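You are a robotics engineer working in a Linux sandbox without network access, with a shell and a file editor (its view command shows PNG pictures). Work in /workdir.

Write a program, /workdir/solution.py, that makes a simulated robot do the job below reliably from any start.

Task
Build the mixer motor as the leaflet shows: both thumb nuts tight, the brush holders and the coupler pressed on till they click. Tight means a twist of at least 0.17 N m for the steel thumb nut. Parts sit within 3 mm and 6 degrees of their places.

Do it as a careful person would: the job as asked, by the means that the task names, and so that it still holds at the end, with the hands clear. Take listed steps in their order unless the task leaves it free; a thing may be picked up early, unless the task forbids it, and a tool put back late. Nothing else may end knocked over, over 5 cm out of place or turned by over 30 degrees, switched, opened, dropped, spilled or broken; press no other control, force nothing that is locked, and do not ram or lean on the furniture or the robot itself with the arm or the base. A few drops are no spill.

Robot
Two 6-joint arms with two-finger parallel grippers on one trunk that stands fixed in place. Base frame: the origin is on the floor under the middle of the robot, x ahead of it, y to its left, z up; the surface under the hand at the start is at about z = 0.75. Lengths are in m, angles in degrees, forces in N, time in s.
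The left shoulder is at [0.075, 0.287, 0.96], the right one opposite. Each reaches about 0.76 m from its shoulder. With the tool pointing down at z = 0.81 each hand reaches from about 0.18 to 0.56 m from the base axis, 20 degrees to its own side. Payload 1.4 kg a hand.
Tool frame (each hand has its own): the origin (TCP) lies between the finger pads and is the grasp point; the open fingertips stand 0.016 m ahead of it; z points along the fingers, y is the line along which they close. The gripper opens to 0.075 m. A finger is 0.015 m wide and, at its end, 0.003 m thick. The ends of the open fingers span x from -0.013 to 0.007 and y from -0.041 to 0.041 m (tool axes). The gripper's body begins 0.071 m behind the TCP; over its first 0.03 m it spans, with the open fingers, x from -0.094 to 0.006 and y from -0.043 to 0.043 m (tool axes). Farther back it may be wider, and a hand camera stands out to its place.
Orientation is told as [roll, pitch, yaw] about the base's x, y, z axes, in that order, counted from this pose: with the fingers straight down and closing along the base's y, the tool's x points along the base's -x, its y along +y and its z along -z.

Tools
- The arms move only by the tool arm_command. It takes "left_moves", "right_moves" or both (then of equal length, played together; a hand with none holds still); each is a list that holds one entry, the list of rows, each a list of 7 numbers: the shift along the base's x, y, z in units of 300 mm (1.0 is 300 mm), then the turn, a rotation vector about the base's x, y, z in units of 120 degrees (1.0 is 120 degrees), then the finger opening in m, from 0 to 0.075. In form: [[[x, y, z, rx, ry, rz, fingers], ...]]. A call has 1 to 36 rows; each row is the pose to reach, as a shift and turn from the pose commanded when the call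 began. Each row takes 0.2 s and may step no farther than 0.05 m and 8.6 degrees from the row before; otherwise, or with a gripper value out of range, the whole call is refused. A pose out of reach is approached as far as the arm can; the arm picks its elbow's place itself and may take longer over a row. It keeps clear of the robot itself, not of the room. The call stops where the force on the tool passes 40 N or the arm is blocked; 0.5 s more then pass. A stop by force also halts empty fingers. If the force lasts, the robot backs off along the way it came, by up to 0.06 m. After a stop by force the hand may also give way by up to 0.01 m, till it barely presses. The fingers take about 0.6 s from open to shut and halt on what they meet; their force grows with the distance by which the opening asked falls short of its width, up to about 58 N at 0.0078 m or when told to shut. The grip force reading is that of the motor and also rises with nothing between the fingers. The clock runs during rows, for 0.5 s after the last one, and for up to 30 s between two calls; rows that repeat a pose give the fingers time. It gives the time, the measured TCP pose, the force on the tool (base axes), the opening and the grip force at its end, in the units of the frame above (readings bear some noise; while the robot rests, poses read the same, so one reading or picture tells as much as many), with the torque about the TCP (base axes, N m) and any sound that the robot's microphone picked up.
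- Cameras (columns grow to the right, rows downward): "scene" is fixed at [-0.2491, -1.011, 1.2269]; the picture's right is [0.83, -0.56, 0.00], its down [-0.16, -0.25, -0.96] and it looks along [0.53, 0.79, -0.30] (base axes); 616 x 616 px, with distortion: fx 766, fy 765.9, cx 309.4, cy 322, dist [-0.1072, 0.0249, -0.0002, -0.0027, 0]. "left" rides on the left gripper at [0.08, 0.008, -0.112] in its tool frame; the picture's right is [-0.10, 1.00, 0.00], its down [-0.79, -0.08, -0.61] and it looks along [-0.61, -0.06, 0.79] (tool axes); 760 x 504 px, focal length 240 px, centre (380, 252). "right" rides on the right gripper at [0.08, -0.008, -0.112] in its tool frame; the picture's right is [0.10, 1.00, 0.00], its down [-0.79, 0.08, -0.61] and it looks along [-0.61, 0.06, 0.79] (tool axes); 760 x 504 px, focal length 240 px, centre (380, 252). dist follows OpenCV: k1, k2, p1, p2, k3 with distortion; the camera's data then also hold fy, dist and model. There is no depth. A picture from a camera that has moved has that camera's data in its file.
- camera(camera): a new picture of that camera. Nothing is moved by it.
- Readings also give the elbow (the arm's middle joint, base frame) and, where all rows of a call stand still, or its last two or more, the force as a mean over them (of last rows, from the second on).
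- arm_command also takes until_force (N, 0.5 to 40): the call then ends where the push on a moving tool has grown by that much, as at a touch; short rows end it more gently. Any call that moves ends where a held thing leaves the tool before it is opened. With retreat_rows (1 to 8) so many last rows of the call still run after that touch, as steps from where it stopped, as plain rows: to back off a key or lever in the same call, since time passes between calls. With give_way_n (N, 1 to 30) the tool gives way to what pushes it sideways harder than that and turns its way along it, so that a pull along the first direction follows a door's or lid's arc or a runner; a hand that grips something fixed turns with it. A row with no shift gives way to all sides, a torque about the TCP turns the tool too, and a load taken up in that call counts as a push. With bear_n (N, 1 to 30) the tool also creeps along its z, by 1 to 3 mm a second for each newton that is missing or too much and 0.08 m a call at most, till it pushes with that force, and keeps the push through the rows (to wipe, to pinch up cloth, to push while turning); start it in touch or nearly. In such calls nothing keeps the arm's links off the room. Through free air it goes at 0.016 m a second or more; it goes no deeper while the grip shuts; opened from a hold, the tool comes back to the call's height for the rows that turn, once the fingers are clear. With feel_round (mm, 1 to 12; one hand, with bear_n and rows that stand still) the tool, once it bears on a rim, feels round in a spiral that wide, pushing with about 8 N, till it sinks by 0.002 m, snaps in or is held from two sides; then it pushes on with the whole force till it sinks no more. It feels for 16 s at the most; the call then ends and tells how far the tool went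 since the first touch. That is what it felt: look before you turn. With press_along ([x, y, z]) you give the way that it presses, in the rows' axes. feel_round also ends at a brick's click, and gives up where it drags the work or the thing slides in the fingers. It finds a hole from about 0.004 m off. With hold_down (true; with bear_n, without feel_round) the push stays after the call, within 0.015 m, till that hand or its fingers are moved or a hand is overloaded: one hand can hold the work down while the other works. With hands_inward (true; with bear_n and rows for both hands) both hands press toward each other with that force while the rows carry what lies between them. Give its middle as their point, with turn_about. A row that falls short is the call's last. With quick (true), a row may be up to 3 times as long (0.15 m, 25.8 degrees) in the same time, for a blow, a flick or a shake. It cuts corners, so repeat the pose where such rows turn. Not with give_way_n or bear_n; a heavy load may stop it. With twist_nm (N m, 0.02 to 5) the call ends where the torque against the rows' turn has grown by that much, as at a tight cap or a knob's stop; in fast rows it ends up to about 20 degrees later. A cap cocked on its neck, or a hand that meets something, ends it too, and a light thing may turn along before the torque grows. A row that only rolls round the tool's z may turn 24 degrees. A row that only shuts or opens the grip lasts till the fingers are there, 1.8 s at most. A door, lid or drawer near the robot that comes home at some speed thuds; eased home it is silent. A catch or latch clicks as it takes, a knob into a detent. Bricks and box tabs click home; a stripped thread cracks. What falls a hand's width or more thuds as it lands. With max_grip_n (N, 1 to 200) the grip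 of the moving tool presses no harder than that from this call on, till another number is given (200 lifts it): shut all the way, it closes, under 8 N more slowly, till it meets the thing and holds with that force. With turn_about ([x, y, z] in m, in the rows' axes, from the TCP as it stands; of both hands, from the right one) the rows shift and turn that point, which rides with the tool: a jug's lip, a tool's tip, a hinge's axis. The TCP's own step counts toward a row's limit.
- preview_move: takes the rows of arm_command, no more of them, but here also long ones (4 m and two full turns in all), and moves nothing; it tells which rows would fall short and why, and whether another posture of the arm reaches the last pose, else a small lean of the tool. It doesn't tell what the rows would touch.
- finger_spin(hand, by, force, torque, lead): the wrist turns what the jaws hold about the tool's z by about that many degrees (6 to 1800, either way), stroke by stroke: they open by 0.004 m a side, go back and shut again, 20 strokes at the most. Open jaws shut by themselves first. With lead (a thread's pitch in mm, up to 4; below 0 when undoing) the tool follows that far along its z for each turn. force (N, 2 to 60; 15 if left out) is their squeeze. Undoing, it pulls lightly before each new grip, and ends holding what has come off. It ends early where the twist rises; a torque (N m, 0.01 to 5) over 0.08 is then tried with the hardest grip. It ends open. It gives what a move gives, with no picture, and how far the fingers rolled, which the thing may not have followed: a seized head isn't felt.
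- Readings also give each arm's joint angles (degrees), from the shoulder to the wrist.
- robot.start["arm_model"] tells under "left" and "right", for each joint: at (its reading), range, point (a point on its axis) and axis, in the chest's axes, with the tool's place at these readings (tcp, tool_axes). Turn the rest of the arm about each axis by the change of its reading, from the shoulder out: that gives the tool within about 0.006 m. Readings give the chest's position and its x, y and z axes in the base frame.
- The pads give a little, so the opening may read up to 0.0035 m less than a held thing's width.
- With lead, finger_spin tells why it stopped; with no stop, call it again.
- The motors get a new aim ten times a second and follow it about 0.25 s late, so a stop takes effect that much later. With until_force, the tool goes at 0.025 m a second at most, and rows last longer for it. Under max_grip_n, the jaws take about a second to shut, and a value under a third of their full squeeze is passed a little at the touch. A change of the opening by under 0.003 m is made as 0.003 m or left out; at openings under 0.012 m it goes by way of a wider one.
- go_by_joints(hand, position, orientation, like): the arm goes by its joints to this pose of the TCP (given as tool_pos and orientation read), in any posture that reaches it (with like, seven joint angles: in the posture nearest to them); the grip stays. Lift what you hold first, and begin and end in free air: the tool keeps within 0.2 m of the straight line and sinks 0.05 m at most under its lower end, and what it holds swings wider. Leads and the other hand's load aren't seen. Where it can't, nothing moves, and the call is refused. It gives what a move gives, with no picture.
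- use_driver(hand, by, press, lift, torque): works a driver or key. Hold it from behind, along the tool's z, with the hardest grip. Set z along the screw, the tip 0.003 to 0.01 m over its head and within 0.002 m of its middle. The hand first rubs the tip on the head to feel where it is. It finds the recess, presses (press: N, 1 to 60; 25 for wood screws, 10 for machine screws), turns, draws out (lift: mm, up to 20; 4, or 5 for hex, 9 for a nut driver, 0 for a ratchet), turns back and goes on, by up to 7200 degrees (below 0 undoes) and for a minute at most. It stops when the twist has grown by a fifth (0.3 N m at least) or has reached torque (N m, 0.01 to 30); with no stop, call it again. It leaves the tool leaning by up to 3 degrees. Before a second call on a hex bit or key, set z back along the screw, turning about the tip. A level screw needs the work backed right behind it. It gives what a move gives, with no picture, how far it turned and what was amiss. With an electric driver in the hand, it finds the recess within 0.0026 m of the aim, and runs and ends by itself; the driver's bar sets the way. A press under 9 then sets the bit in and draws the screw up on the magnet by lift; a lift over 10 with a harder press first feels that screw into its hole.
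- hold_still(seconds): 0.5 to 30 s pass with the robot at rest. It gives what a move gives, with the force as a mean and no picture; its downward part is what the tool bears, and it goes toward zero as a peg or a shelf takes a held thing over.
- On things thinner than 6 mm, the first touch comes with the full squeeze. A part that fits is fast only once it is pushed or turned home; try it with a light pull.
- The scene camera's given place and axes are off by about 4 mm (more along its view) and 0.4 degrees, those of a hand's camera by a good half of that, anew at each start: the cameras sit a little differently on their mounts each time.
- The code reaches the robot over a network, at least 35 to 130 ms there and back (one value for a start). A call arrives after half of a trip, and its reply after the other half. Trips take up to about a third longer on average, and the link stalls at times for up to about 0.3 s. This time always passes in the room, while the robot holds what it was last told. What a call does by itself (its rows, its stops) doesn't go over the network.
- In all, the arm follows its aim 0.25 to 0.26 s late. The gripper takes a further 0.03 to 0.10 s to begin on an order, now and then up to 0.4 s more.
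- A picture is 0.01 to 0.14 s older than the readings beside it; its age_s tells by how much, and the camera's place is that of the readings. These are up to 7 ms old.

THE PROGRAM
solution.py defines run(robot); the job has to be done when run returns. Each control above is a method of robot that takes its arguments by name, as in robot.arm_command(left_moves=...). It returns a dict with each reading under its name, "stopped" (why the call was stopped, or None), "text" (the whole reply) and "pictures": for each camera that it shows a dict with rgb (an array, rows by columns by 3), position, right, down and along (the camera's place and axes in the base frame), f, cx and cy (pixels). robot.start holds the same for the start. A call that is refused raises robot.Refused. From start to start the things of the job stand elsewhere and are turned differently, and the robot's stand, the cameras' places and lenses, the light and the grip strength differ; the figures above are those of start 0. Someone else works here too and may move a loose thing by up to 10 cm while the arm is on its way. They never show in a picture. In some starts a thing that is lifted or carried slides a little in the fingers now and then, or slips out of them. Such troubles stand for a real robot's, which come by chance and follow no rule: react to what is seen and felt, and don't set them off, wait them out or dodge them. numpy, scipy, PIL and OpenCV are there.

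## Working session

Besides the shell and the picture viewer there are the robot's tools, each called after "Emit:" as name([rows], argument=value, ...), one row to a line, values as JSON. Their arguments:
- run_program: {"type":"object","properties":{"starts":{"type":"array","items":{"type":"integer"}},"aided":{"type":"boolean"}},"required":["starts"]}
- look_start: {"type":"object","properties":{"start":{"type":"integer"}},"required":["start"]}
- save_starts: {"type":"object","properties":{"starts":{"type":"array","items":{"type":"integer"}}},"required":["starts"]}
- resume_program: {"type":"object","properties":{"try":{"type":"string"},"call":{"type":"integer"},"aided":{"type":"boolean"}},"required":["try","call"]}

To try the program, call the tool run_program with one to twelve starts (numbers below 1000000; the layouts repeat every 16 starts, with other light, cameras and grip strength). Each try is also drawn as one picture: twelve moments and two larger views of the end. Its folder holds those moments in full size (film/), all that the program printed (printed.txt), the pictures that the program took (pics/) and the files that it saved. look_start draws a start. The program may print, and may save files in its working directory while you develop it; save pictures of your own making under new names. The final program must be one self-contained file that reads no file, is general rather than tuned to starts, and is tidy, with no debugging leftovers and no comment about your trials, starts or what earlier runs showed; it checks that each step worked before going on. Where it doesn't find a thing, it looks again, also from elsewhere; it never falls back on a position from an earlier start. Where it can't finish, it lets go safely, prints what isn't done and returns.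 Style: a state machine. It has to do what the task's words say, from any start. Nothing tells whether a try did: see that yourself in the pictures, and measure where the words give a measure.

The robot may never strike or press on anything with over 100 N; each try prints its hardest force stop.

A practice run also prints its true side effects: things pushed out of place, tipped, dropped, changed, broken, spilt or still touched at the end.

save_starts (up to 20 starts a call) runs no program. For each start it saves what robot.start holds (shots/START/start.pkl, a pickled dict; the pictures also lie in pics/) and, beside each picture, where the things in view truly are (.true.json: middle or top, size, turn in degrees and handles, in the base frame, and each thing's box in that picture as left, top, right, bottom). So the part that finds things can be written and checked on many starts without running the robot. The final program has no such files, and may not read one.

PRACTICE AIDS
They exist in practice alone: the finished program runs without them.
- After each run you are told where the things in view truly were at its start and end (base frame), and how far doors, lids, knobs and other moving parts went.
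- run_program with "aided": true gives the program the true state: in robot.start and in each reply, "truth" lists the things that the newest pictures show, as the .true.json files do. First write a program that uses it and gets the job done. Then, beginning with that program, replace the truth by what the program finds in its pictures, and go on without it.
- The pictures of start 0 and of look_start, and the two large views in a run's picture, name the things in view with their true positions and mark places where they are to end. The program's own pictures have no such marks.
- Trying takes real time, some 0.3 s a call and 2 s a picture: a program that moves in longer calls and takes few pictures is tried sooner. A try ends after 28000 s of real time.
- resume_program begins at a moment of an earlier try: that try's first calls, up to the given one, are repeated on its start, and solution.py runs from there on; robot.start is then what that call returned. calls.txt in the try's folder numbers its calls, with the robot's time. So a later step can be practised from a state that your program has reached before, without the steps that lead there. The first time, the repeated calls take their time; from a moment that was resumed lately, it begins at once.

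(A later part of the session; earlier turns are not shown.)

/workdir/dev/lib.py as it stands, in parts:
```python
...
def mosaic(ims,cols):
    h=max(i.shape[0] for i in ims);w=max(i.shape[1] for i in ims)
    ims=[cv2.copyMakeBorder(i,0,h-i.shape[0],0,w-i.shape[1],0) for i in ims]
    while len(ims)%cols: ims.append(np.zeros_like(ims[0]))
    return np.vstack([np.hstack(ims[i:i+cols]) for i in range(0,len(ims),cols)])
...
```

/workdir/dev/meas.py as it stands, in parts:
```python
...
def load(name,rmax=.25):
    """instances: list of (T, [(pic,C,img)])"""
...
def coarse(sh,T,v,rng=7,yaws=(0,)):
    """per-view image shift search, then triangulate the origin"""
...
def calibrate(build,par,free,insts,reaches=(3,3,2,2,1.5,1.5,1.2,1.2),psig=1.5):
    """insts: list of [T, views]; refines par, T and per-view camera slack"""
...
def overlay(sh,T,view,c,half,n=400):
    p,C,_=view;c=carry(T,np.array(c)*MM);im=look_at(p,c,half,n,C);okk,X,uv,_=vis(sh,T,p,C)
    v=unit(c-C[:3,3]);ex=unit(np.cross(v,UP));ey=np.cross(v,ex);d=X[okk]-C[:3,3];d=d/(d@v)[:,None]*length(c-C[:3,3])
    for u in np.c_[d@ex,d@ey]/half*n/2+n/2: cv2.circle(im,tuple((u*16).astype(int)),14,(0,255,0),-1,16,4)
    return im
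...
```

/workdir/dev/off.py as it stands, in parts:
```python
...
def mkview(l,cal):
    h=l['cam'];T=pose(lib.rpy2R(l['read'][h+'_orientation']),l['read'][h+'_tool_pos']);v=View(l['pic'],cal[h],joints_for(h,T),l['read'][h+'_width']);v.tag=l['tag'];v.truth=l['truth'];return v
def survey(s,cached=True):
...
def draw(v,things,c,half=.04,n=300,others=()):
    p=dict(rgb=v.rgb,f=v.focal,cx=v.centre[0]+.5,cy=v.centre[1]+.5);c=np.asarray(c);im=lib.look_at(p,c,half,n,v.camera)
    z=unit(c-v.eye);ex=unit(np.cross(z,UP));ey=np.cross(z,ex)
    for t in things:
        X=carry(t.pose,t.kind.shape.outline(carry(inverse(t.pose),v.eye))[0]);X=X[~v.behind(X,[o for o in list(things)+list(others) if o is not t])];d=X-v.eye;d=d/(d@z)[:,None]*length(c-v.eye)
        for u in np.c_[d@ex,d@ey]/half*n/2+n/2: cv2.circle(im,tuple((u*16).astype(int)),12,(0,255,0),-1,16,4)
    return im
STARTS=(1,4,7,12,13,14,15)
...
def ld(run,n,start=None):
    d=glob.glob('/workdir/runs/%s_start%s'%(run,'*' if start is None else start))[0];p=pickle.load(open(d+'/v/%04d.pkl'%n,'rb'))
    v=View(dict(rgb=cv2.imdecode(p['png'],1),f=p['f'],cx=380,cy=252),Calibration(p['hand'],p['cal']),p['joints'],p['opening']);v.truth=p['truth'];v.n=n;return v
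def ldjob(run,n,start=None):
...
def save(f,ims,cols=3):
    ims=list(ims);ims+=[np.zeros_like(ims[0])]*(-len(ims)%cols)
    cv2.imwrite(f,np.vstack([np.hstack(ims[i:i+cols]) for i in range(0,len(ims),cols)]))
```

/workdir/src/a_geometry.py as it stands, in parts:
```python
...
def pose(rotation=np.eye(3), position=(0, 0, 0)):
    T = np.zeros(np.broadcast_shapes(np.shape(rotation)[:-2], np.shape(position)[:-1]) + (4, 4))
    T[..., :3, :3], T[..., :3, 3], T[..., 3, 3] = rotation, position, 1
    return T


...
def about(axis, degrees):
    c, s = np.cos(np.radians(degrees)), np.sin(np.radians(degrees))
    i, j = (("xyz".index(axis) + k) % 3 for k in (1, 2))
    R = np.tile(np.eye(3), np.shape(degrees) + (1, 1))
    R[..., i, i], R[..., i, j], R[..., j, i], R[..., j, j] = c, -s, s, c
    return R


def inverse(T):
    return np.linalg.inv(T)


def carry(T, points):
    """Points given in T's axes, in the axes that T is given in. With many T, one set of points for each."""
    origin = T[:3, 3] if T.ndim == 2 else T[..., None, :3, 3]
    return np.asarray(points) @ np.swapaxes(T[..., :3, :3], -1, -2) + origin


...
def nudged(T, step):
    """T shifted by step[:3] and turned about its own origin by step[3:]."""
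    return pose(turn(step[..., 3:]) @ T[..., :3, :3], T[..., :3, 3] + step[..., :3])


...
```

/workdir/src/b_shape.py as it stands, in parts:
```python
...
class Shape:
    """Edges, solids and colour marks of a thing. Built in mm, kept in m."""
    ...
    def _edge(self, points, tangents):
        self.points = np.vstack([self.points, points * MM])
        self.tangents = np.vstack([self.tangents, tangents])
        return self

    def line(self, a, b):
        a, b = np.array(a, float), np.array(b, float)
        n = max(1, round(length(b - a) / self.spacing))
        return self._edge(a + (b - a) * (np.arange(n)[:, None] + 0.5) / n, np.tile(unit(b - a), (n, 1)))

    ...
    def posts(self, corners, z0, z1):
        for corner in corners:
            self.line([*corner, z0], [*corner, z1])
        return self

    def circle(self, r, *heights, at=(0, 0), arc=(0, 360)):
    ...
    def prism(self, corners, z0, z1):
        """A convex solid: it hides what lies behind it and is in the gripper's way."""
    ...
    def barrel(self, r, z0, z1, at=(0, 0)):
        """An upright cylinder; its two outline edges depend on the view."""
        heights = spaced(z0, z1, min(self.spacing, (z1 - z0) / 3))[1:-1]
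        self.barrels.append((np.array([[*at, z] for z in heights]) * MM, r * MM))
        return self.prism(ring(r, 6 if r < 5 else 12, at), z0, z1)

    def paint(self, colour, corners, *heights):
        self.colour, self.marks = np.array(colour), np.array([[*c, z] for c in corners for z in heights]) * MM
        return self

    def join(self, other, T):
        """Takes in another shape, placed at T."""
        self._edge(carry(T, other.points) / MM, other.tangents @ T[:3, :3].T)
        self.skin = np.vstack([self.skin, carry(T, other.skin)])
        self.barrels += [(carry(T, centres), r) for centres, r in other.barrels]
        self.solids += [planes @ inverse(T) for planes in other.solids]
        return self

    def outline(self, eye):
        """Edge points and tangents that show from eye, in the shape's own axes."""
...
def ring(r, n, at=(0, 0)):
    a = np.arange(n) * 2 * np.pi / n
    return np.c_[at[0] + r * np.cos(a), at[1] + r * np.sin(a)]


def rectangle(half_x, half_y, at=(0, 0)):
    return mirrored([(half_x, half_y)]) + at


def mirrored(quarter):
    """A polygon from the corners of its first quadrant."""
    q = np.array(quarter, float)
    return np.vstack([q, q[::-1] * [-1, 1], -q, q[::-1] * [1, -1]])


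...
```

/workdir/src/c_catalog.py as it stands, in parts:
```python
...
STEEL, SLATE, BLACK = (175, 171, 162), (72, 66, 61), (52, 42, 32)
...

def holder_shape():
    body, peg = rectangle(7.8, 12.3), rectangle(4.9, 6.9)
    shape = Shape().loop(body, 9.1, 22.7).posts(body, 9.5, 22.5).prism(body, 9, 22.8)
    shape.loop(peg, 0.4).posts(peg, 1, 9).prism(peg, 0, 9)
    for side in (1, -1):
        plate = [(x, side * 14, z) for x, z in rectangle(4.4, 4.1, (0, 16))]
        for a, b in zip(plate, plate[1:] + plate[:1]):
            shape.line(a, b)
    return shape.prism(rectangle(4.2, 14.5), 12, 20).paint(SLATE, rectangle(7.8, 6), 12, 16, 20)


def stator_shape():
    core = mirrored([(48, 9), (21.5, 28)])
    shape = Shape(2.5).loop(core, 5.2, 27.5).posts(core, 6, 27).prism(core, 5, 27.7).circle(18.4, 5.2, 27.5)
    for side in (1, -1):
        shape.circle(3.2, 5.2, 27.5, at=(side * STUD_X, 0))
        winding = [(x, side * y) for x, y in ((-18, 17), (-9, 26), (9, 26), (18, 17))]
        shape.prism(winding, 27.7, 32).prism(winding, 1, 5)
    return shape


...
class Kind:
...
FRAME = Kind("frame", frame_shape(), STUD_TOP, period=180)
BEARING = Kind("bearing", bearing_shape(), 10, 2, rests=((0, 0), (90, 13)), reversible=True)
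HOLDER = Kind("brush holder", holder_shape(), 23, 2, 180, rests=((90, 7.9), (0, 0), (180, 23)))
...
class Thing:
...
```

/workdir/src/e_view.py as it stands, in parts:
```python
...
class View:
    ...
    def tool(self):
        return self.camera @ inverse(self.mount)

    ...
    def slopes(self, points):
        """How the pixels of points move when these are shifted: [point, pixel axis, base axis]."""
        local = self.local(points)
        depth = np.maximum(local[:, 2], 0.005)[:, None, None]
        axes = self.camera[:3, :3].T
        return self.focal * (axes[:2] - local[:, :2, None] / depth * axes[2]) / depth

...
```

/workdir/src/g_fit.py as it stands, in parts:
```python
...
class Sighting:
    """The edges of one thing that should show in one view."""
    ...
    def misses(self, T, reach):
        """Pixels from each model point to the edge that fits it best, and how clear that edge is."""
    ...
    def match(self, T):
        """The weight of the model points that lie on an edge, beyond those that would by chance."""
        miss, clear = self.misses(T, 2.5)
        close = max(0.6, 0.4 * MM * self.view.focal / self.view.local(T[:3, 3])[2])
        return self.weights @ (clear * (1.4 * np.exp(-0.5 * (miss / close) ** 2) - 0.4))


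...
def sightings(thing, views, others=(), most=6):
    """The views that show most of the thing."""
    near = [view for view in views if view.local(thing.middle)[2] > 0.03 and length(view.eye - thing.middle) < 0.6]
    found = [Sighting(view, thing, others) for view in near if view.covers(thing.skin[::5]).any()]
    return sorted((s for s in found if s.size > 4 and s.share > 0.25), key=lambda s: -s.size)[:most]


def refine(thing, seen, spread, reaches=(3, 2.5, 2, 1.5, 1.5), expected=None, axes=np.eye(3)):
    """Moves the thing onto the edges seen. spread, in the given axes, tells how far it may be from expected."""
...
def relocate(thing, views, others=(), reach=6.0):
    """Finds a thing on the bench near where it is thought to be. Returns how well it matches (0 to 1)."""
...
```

View /tmp/a.png

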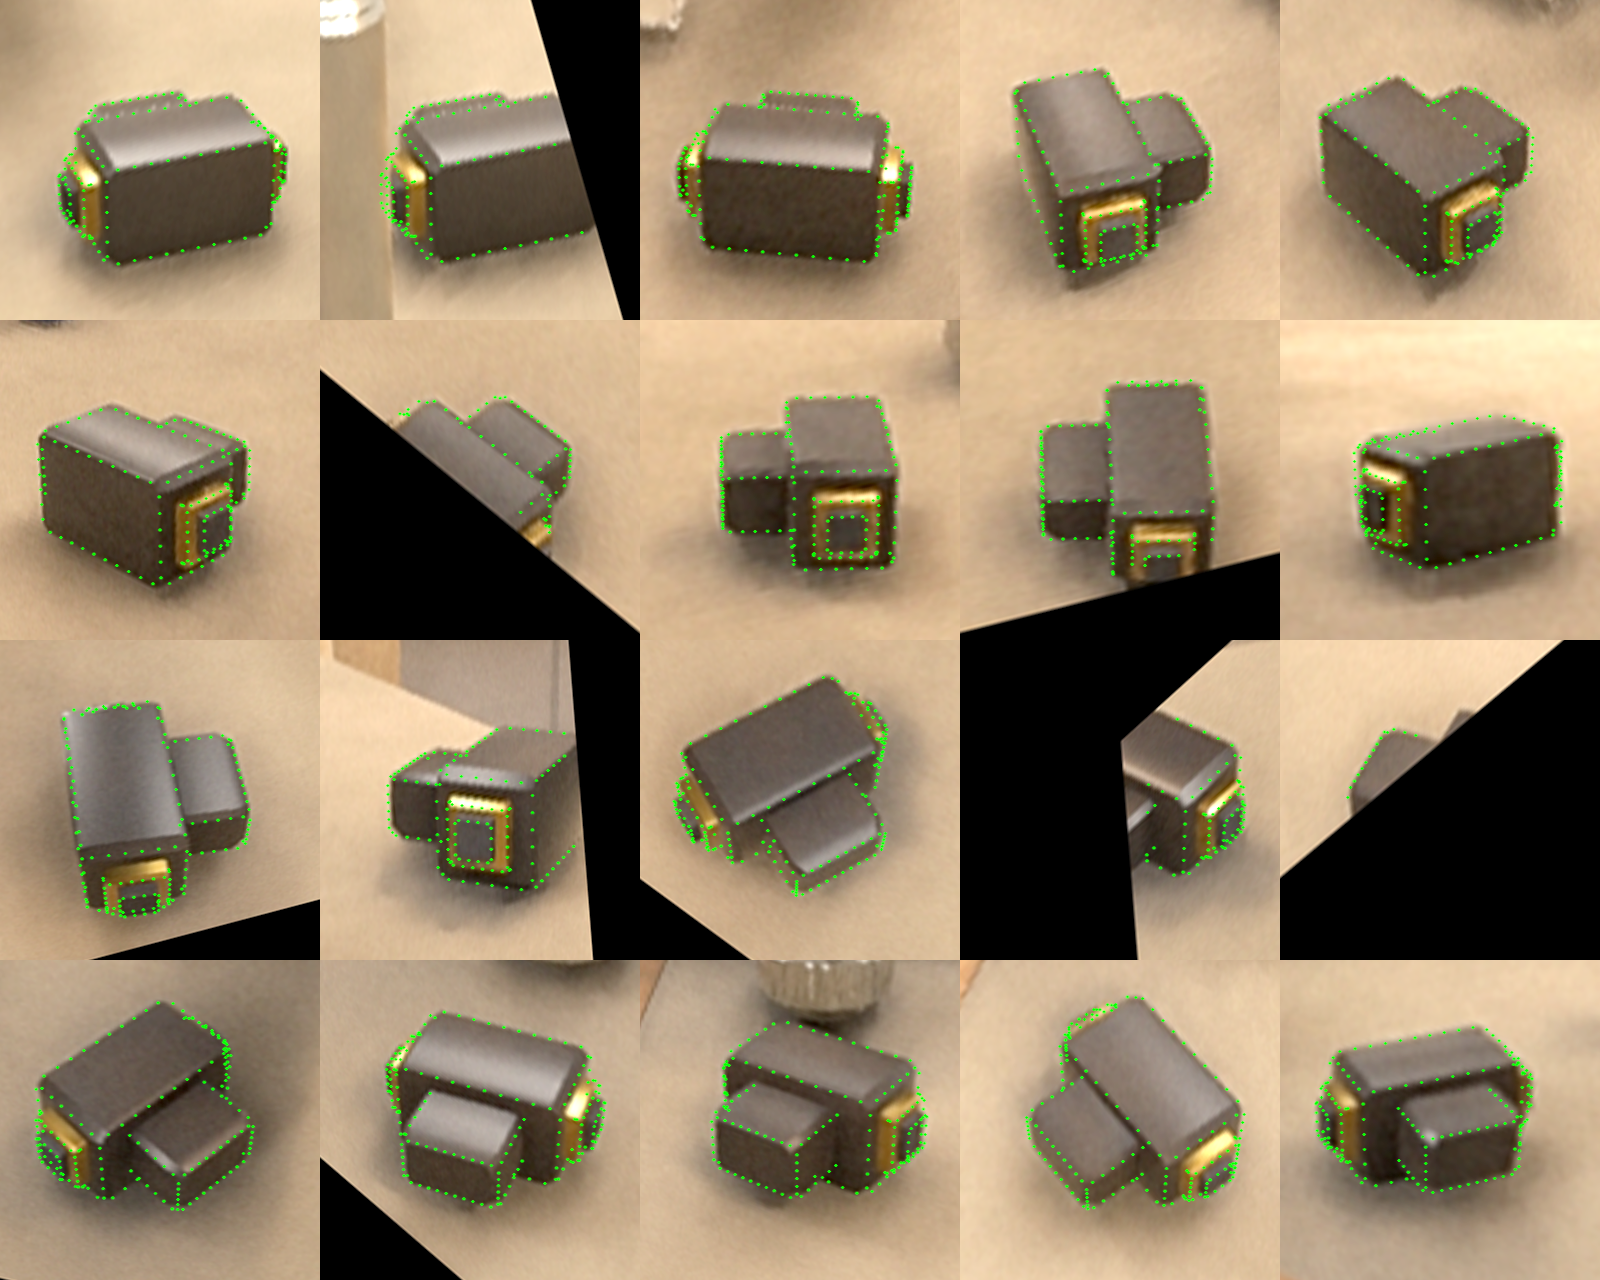

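```bash
cd /workdir/dev; cat > t9.py <<'E'
from meas import *
def build(p):
    sh=Shape(2.0)
    def loop(hx,hy,z,at=(0,0),b=1.5,n=8):
        for s in(1,-1):
            sh._edge(np.array([(at[0]+s*hx,at[1]+y,z) for y in np.linspace(-hy+b,hy-b,n)]),np.tile([0,1,0],(n,1)))
            sh._edge(np.array([(at[0]+x,at[1]+s*hy,z) for x in np.linspace(-hx+b,hx-b,n)]),np.tile([1,0,0],(n,1)))
    def circ(r,z,at=(0,0),n=36):
        a=np.arange(n)*2*np.pi/n;sh._edge(np.c_[at[0]+r*np.cos(a),at[1]+r*np.sin(a),np.full(n,z)],np.c_[-np.sin(a),np.cos(a),0*a])
    loop(p['px'],p['py'],p['p1'],b=7,n=30);loop(p['qx'],p['qy'],p['p0'],b=7,n=30);sh.prism(rectangle(64,44),0,p['p1'])
    circ(p['ro'],p['r1']);circ(p['ri'],p['r2']);circ(p['rb'],p['r0']);circ(p['hr'],p['hz'],n=20);circ(p['fr'],p['fz'])
    sh.prism(ring(16.5,12),12,p['hz'])
    for s in(1,-1):
        at=(0,s*p['sy']);loop(p['sx'],p['sh'],p['s1'],at);loop(p['ox'],p['oy'],p['s2'],at,1,6);loop(p['tx'],p['th'],p['s0'],at);sh.prism(rectangle(9.6,11.3,at),12,27.3)
        sh.barrel(p['sr'],16,100,(s*p['stx'],0));circ(p['tr'],p['tz'],(s*p['stx'],0),10);circ(p['ur'],p['uz'],(s*p['stx'],0),12)
    return sh
par=dict(px=64.4,py=44.4,p1=11,qx=64.4,qy=44.4,p0=1,ro=16.9,r1=21.9,ri=13.3,r2=21.5,rb=17,r0=12,hr=6,hz=17.5,fr=13.2,fz=18,sy=28,sx=10,sh=11.6,s1=27.3,ox=5.2,oy=7.2,s2=28,tx=10,th=11.6,s0=12,sr=2.95,stx=40,tr=1.5,tz=108,ur=2.9,uz=104)
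I=[]
for t,v in load('motor frame',.3):
    R=about('z',t['yaw']);T=pose(R,np.array(t['centre'])-R@[0,0,.054]);I.append([coarse(build(par),T,v,3),v]);print(len(v),T[:3,3])
calibrate(build,par,[k for k in par if k not in('p0',)],I,psig=1)
print([i[0][:3,3]*1e3 for i in I])
sh=build(par);cv2.imwrite('/tmp/a.png',mosaic([overlay(sh,i[0],v,[0,0,21],.05,500) for i in I for v in i[1][:3]][:6],3))
E
python3 t9.py
```

```text
10 [0.48 0.05 0.75]
10 [ 0.28 -0.2   0.75]
10 [0.48 0.05 0.75]
px=64.21(0.05) py=44.23(0.05) p1=11.08(0.13) qx=63.90(0.10) qy=43.96(0.10) ro=16.87(0.03) r1=21.98(0.14) ri=13.22(0.03) r2=20.82(0.14) rb=17.30(0.05) r0=12.78(0.16) hr=5.99(0.04) hz=16.76(0.15) fr=13.41(0.04) fz=18.07(0.14) sy=27.91(0.03) sx=9.97(0.03) sh=11.56(0.04) s1=27.42(0.13) ox=5.15(0.03) oy=7.13(0.03) s2=28.11(0.13) tx=10.01(0.06) th=11.39(0.09) s0=12.81(0.16) sr=2.90(0.01) stx=39.92(0.03) tr=1.44(0.09) tz=107.65(0.16) ur=2.94(0.04) uz=103.87(0.14) | mad px 0.32
[array([484.94,  47.77, 754.08]), array([ 280.98, -197.12,  749.51]), array([484.42,  45.83, 753.55])]
```

View /tmp/a.png

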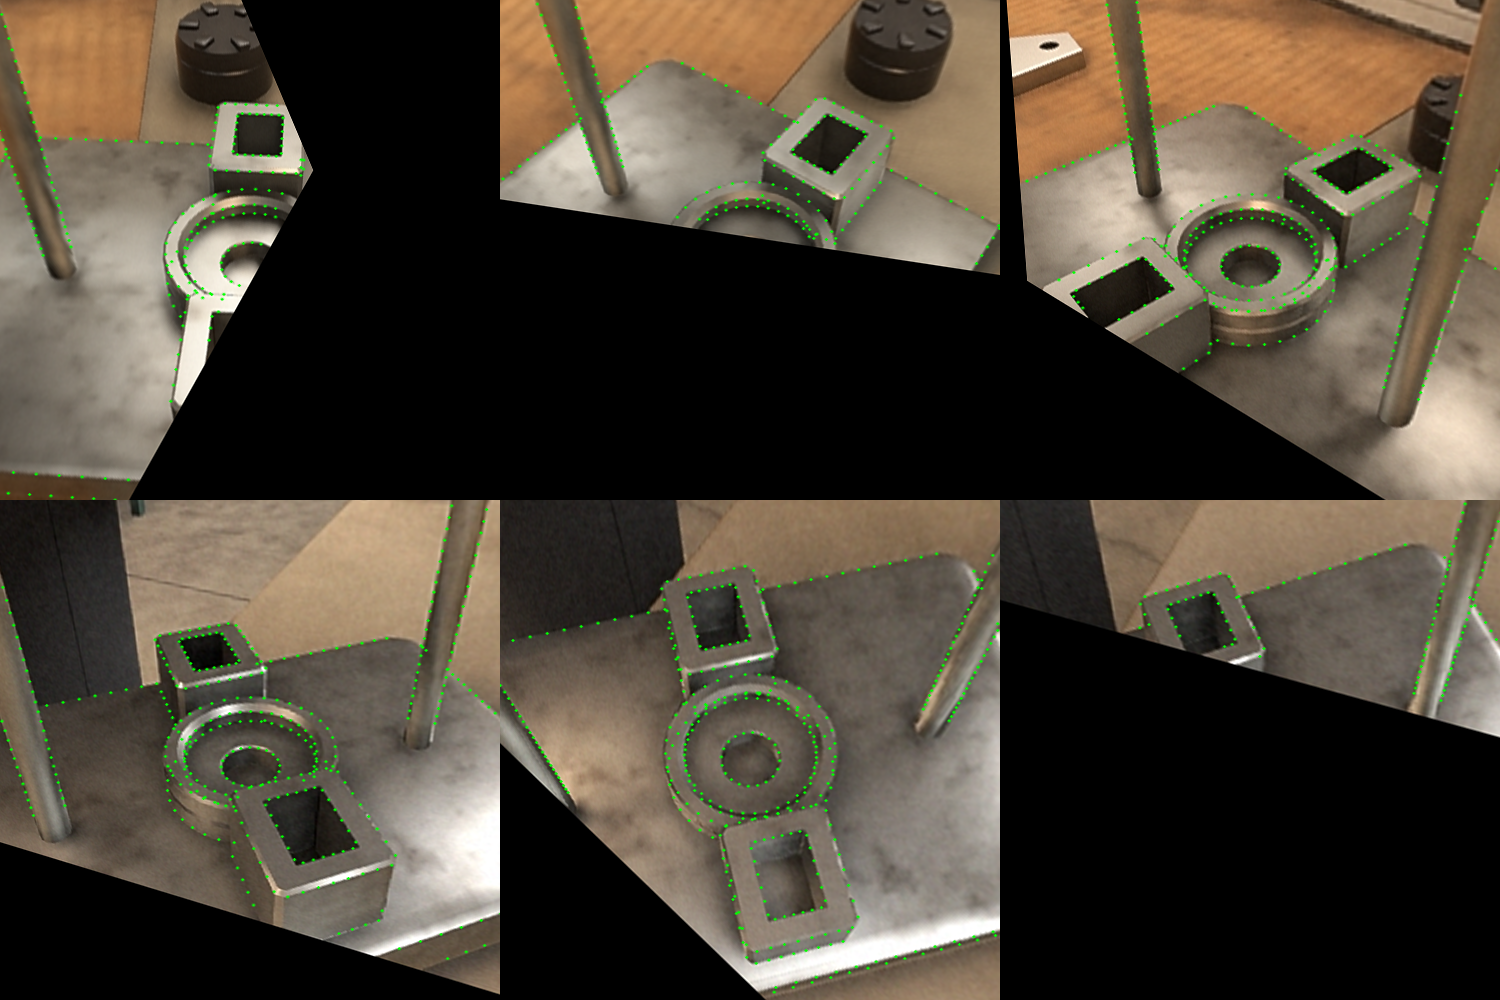

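```bash
cd /workdir; python3 - <<'E'
s=open('src/c_catalog.py').read()
a=s.index('def holder_shape');b=s.index('def stator_shape')
s=s[:a]+'''def holder_shape():
    body, peg = rectangle(7.3, 11.7), rectangle(4.1, 6.8)
    shape = Shape().loop(body, 9.5, 22.7).posts(body, 10.5, 21.5).prism(rectangle(7.6, 11.9), 9.2, 22.8)
    shape.loop(peg, 0.3).posts(peg, 1, 9).prism(peg, 0, 9)
    for side, (half, y) in product((1, -1), ((4.1, 14.0), (2.5, 15.4))):
        face = [(x, side * y, z) for x, z in rectangle(half, half, (0, 16.1))]
        for a, b in zip(face, face[1:] + face[:1]):
            shape.line(a, b)
    return shape.prism(rectangle(4.1, 14.2), 12, 20.2).paint(SLATE, rectangle(7.8, 6), 12, 16, 20)


'''+s[b:]
open('src/c_catalog.py','w').write(s)
E
cd dev; cat > t7.py <<'E'
from off import *
j=ldjob('009',113,7);ims=[];Z=[]
for f in sorted(glob.glob('../runs/013_start7/v/*'))[::4]:
    v=ld('013',int(f[-8:-4]));H=Thing(HOLDER,v.tool@j.hand.load.pose);F=Thing(FRAME,j.world.motor.pose.copy());B=Thing(BEARING,F.pose@pose(position=[0,0,.018]))
    relocate(F,[v],[H,B],3);m=refine(F,sightings(F,[v],[H,B]),np.array([5,5,5,1,1,5.]));B.pose=F.pose@pose(position=[0,0,.018])
    mb=refine(B,sightings(B,[v],[H]),np.array([.01,.01,5,.01,.01,.01]))
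    mh=refine(H,sightings(H,[v],[]),np.array([3,3,3,1,1,1.]))
    print(round(m,2),F.pose[:3,3]*1e3,round(mb,2),(inverse(F.pose)@B.pose)[2,3]*1e3,round(mh,2),(inverse(v.tool)@H.pose)[:3,3]*1e3)
print(j.hand.load.pose[:3,3]*1e3)
E
python3 t7.py
```

```text
0.54 [366.65 -63.28 751.49] 0.47 17.421918438886852 0.47 [ 0.58 -0.97 26.88]
0.55 [366.94 -64.19 751.93] 0.51 17.53420231562952 0.49 [ 0.19 -0.93 27.33]
0.53 [367.07 -64.35 751.99] 0.57 17.313891283463278 0.5 [ 1.03 -1.12 26.3 ]
0.53 [365.86 -62.72 751.75] 0.54 17.37510569879919 0.53 [ 0.9  -0.83 26.49]
0.54 [366.18 -62.33 752.15] 0.6 17.236177269899233 0.5 [ 1.04 -1.03 26.3 ]
0.55 [366.03 -62.9  751.67] 0.55 17.351356689777496 0.5 [ 0.75 -1.03 26.66]
0.54 [366.12 -62.74 751.82] 0.54 17.134394581540647 0.53 [ 0.92 -1.11 26.44]
0.53 [366.59 -63.31 751.85] 0.5 17.386795761651808 0.55 [ 0.88 -0.85 26.5 ]
0.52 [366.57 -63.73 751.72] 0.56 17.388558171471445 0.51 [ 1.23 -0.82 26.05]
0.53 [366.61 -63.63 751.5 ] 0.53 17.152218475835035 0.57 [ 1.01 -0.83 26.36]
0.54 [366.77 -63.56 751.64] 0.54 17.320809399598012 0.57 [ 0.85 -0.99 26.51]
0.54 [366.04 -62.69 751.69] 0.56 17.35447203074014 0.56 [ 1.46 -1.   25.81]
0.54 [366.41 -63.47 751.73] 0.54 17.10169547082807 0.52 [ 0.87 -0.79 26.51]
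0.6 [366.32 -63.3  751.8 ] 0.56 17.292787372503394 0.56 [ 1.01 -0.9  26.34]
[ 0.11 -0.57 27.57]
```

```bash
cd /workdir/dev; cat > t10.py <<'E'
from off import *
E={}
for s in STARTS:
    L,V,cal,spots,TT=survey(s);G=pickle.load(open(f'../runs/008_start{s}/gt.pkl','rb'));V=[mkview(l,cal) for l in L if l['cam']!='scene']
    for v,c in zip(V,G['cams']): v.camera=c
    W=[v for v,c in zip(V,G['cnt']) if c>40]
    for t in TT:
        u=Thing(t.kind,t.pose.copy());seen=sightings(u,W,[o for o in TT if o is not t],10)
        if len(seen)<3: continue
        m=refine(u,seen,np.array([20,20,20,.3,.3,3.]));E.setdefault(t.kind.name,[]).append(np.r_[(u.middle-t.middle)*1e3,m])
for k,e in E.items(): print(k,len(e),np.median(e,0),np.std(e,0))
E
python3 t10.py
```

```text
frame 7 [-0.13  0.08  1.06  0.56] [0.37 0.23 0.35 0.03]
bearing 14 [-0.12 -0.02 -0.2   0.72] [0.27 0.22 0.41 0.04]
brass pillar 14 [-0.02 -0.15 -0.15  0.71] [0.32 0.35 0.22 0.05]
blue pillar 14 [-0.01  0.02 -0.01  0.68] [0.23 0.26 0.26 0.05]
stator 7 [ 0.36  0.15 -1.22  0.52] [0.42 0.24 0.48 0.05]
armature 7 [-0.05 -0.01  0.47  0.43] [0.17 0.14 0.25 0.03]
bridge 7 [-0.22  0.09  0.47  0.64] [0.26 0.17 0.29 0.06]
fan 7 [-0.03 -0.3   0.61  0.51] [0.16 0.18 0.47 0.04]
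brush holder 14 [-0.05 -0.01 -0.06  0.61] [0.32 0.45 0.52 0.03]
thumb nut 14 [-0.1   0.23 -0.05  0.6 ] [0.37 0.22 0.28 0.04]
coupler 7 [ 0.06 -0.14  0.17  0.5 ] [0.28 0.29 0.28 0.03]
peg board 4 [-0.09 -0.06 -0.52  0.69] [0.11 0.19 0.08 0.04]
```

```bash
cd /workdir/dev; cat > dims.py <<'E'
# dimension fitting on ground-truth cameras, things pinned to the bench
from off import *
def gt_sets():
    out=[]
    for s in STARTS:
        L,V,cal,spots,TT=survey(s);G=pickle.load(open(f'../runs/008_start{s}/gt.pkl','rb'));V=[mkview(l,cal) for l in L if l['cam']!='scene']
        for v,c in zip(V,G['cams']): v.camera=c
        out.append(([v for v,c in zip(V,G['cnt']) if c>40],TT))
    return out
def instances(sets,kind):
    I=[]
    for W,TT in sets:
        for t in TT:
            if t.kind is kind:
                u=Thing(kind,t.pose.copy(),t.rest);u.pose=u.settled;oth=[o for o in TT if o is not t];I.append((u,[s.view for s in sightings(u,W,oth,8)],oth,np.array([20,20,.15,.1,.1,5.])))
    return I
def fit_dims(build,par,I,free=None,psig=1.5):
    free=free or list(par);p0=dict(par);nf=len(free);start=[i[0].pose.copy() for i in I]
    for reach in(3,2.5,2,1.5,1.5,1.5):
        sh=build(par);K=Kind('x',sh,10);dsh=[build({**par,k:par[k]+1e-3}) for k in free];H=np.eye(nf)/psig**2;g=np.array([(p0[k]-par[k])/psig**2 for k in free]);st=[];ms=[]
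        for (u,W,oth,spread),T0 in zip(I,start):
            u.kind=K;N=nf+6+3*len(W);Hi=np.zeros((N,N));gi=np.zeros(N);Hi[nf:,nf:]=np.diag(np.r_[spread**-2.,[1/.35**2]*3*len(W)]);gi[nf:nf+6]=gap(u.pose,T0)/STEP/spread**2
            for j,v in enumerate(W):
                s=Sighting(v,u,oth)
                if s.size<3: continue
                eye=carry(inverse(u.pose),v.eye);keep=Shape.outline.__globals__['hidden'];Shape.outline.__globals__['hidden']=lambda e,p,so:np.zeros(len(p),bool)
                P=sh.outline(eye)[0];idx=cKDTree(P).query(s.points)[1];D=[d.outline(eye)[0] for d in dsh];Shape.outline.__globals__['hidden']=keep
                miss,clear=s.misses(u.pose,reach);X=carry(u.pose,s.points);G=(s.across[:,None]@v.slopes(X))[:,0];J=np.zeros((len(X),N))
                for i,Q in enumerate(D):
                    if len(Q)==len(P): J[:,i]=(((Q[idx]-P[idx])@u.pose[:3,:3].T)*G).sum(1)*1e3
                J[:,nf:nf+6]=np.c_[G,np.cross(X-u.pose[:3,3],G)]*STEP;J[:,nf+6+3*j:nf+9+3*j]=G*MM;w=s.weights*clear/(1+(miss/(.3*reach))**2)
                Hi+=J.T@(J*w[:,None]);gi+=J.T@(w*miss);ms.append(s.match(u.pose)/s.size)
            S=np.linalg.solve(Hi[nf:,nf:],np.c_[Hi[nf:,:nf],gi[nf:]]);H+=Hi[:nf,:nf]-Hi[:nf,nf:]@S[:,:-1];g=g+gi[:nf]-Hi[:nf,nf:]@S[:,-1];st.append(S)
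        d=np.linalg.solve(H,g)
        for k,x in zip(free,d): par[k]+=x
        for i,S in zip(I,st): i[0].pose=nudged(i[0].pose,(S[:6,-1]-S[:6,:-1]@d)*STEP)
    print(' '.join(f'{k}={par[k]:.2f}({s:.2f})' for k,s in zip(free,np.sqrt(np.diag(np.linalg.inv(H))))),'| match %.2f'%np.mean(ms))
E
cat > t9.py <<'E'
from dims import *
def frame(p):
    plate = mirrored([(p['px'], 38.5), (62.7, 42.7), (58.5, p['py'])])
    shape = Shape(3.0).loop(plate, p['p0'], p['p1']).prism(plate, 0, 12.5);shape.spacing=2
    shape.circle(p['ro'],p['r1']).circle(p['ri'],p['r2']).circle(p['hr'],p['hz']).circle(p['fr'],p['fz']).circle(17.2,p['r0']).barrel(16.9,13,18)
    for side in (1, -1):
        block = rectangle(p['sx'], p['sh'], (0, side * 28))
        shape.loop(block, p['s1'],p['s0']).loop(rectangle(5.2, 7.2, (0, side * 28)), p['s2']).prism(block, 12, 28.6)
        shape.barrel(p['sr'], 14, 104, (side * 40, 0)).circle(1.5, p['tz'], at=(side * 40, 0)).circle(2.9,p['uz'],at=(side*40,0))
    return shape
def stator(p):
    core = mirrored([(p['x'], p['y']), (p['u'], p['v'])])
    shape = Shape(2.5).loop(core, p['z0'], p['z1']).posts(core, 6, 25).prism(core, 4, 26).circle(p['r'], p['z2'])
    for side in (1, -1):
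        shape.circle(p['h'], p['z3'], at=(side * STUD_X, 0))
        winding = [(x, side * y) for x, y in ((-18, 17), (-9, 26), (9, 26), (18, 17))]
        shape.prism(winding, 26, 31)
    return shape
def fan(p):
    shape = Shape().circle(p['r'], p['z']).circle(p['r1'], p['z1']).circle(p['r2'], p['z2']).prism(ring(27, 16), 6.3, 8).prism(ring(8.5, 8), 0, 17.7)
    for d in ring(1, 12): shape.line([*d * 11, p['b']], [*d * 26, p['b']])
    return shape
S=gt_sets();ims=[]
for kind,b,par in((FRAME,frame,dict(px=64.4,py=44.4,p0=1.5,p1=12.2,ro=16.9,r1=23.1,ri=13.3,r2=22,hr=6,hz=18,fr=13.4,fz=19,r0=14,sx=10,sh=11.6,s1=28.6,s0=14,s2=29.3,sr=2.95,tz=108.5,uz=105)),
   (STATOR,stator,dict(x=48,y=9,u=21.5,v=28,z0=4.2,z1=26.5,r=18.4,z2=26.5,h=3.2,z3=26.5)),(FAN,fan,dict(r=27,z=8.5,r1=8.5,z1=18,r2=4.2,z2=18,b=18.3))):
    I=instances(S,kind);fit_dims(b,par,I);ims+=[draw(i[1][k],[i[0]],i[0].pose[:3,3]+[0,0,.018],.055,400) for i,k in zip(I[:4],(0,1,2,3))]
save('/tmp/a.png',ims,4)
E
python3 t9.py
```

```text
px=64.30(0.03) py=44.25(0.02) p0=2.38(0.11) p1=12.54(0.09) ro=17.08(0.03) r1=23.04(0.10) ri=13.17(0.03) r2=22.34(0.10) hr=5.98(0.04) hz=18.17(0.11) fr=13.46(0.03) fz=19.37(0.10) r0=14.01(0.11) sx=9.93(0.02) sh=11.40(0.03) s1=28.79(0.09) s0=14.16(0.11) s2=29.61(0.09) sr=2.84(0.01) tz=107.61(0.09) uz=105.37(0.09) | match 0.56
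x=47.92(0.04) y=8.93(0.05) u=21.81(0.07) v=27.86(0.03) z0=6.40(0.13) z1=25.68(0.11) r=18.22(0.03) z2=26.25(0.12) h=3.02(0.03) z3=26.22(0.12) | match 0.58
r=27.32(0.02) z=8.70(0.12) r1=8.87(0.03) z1=16.97(0.12) r2=4.20(1.50) z2=18.00(1.50) b=18.84(0.11) | match 0.58
```

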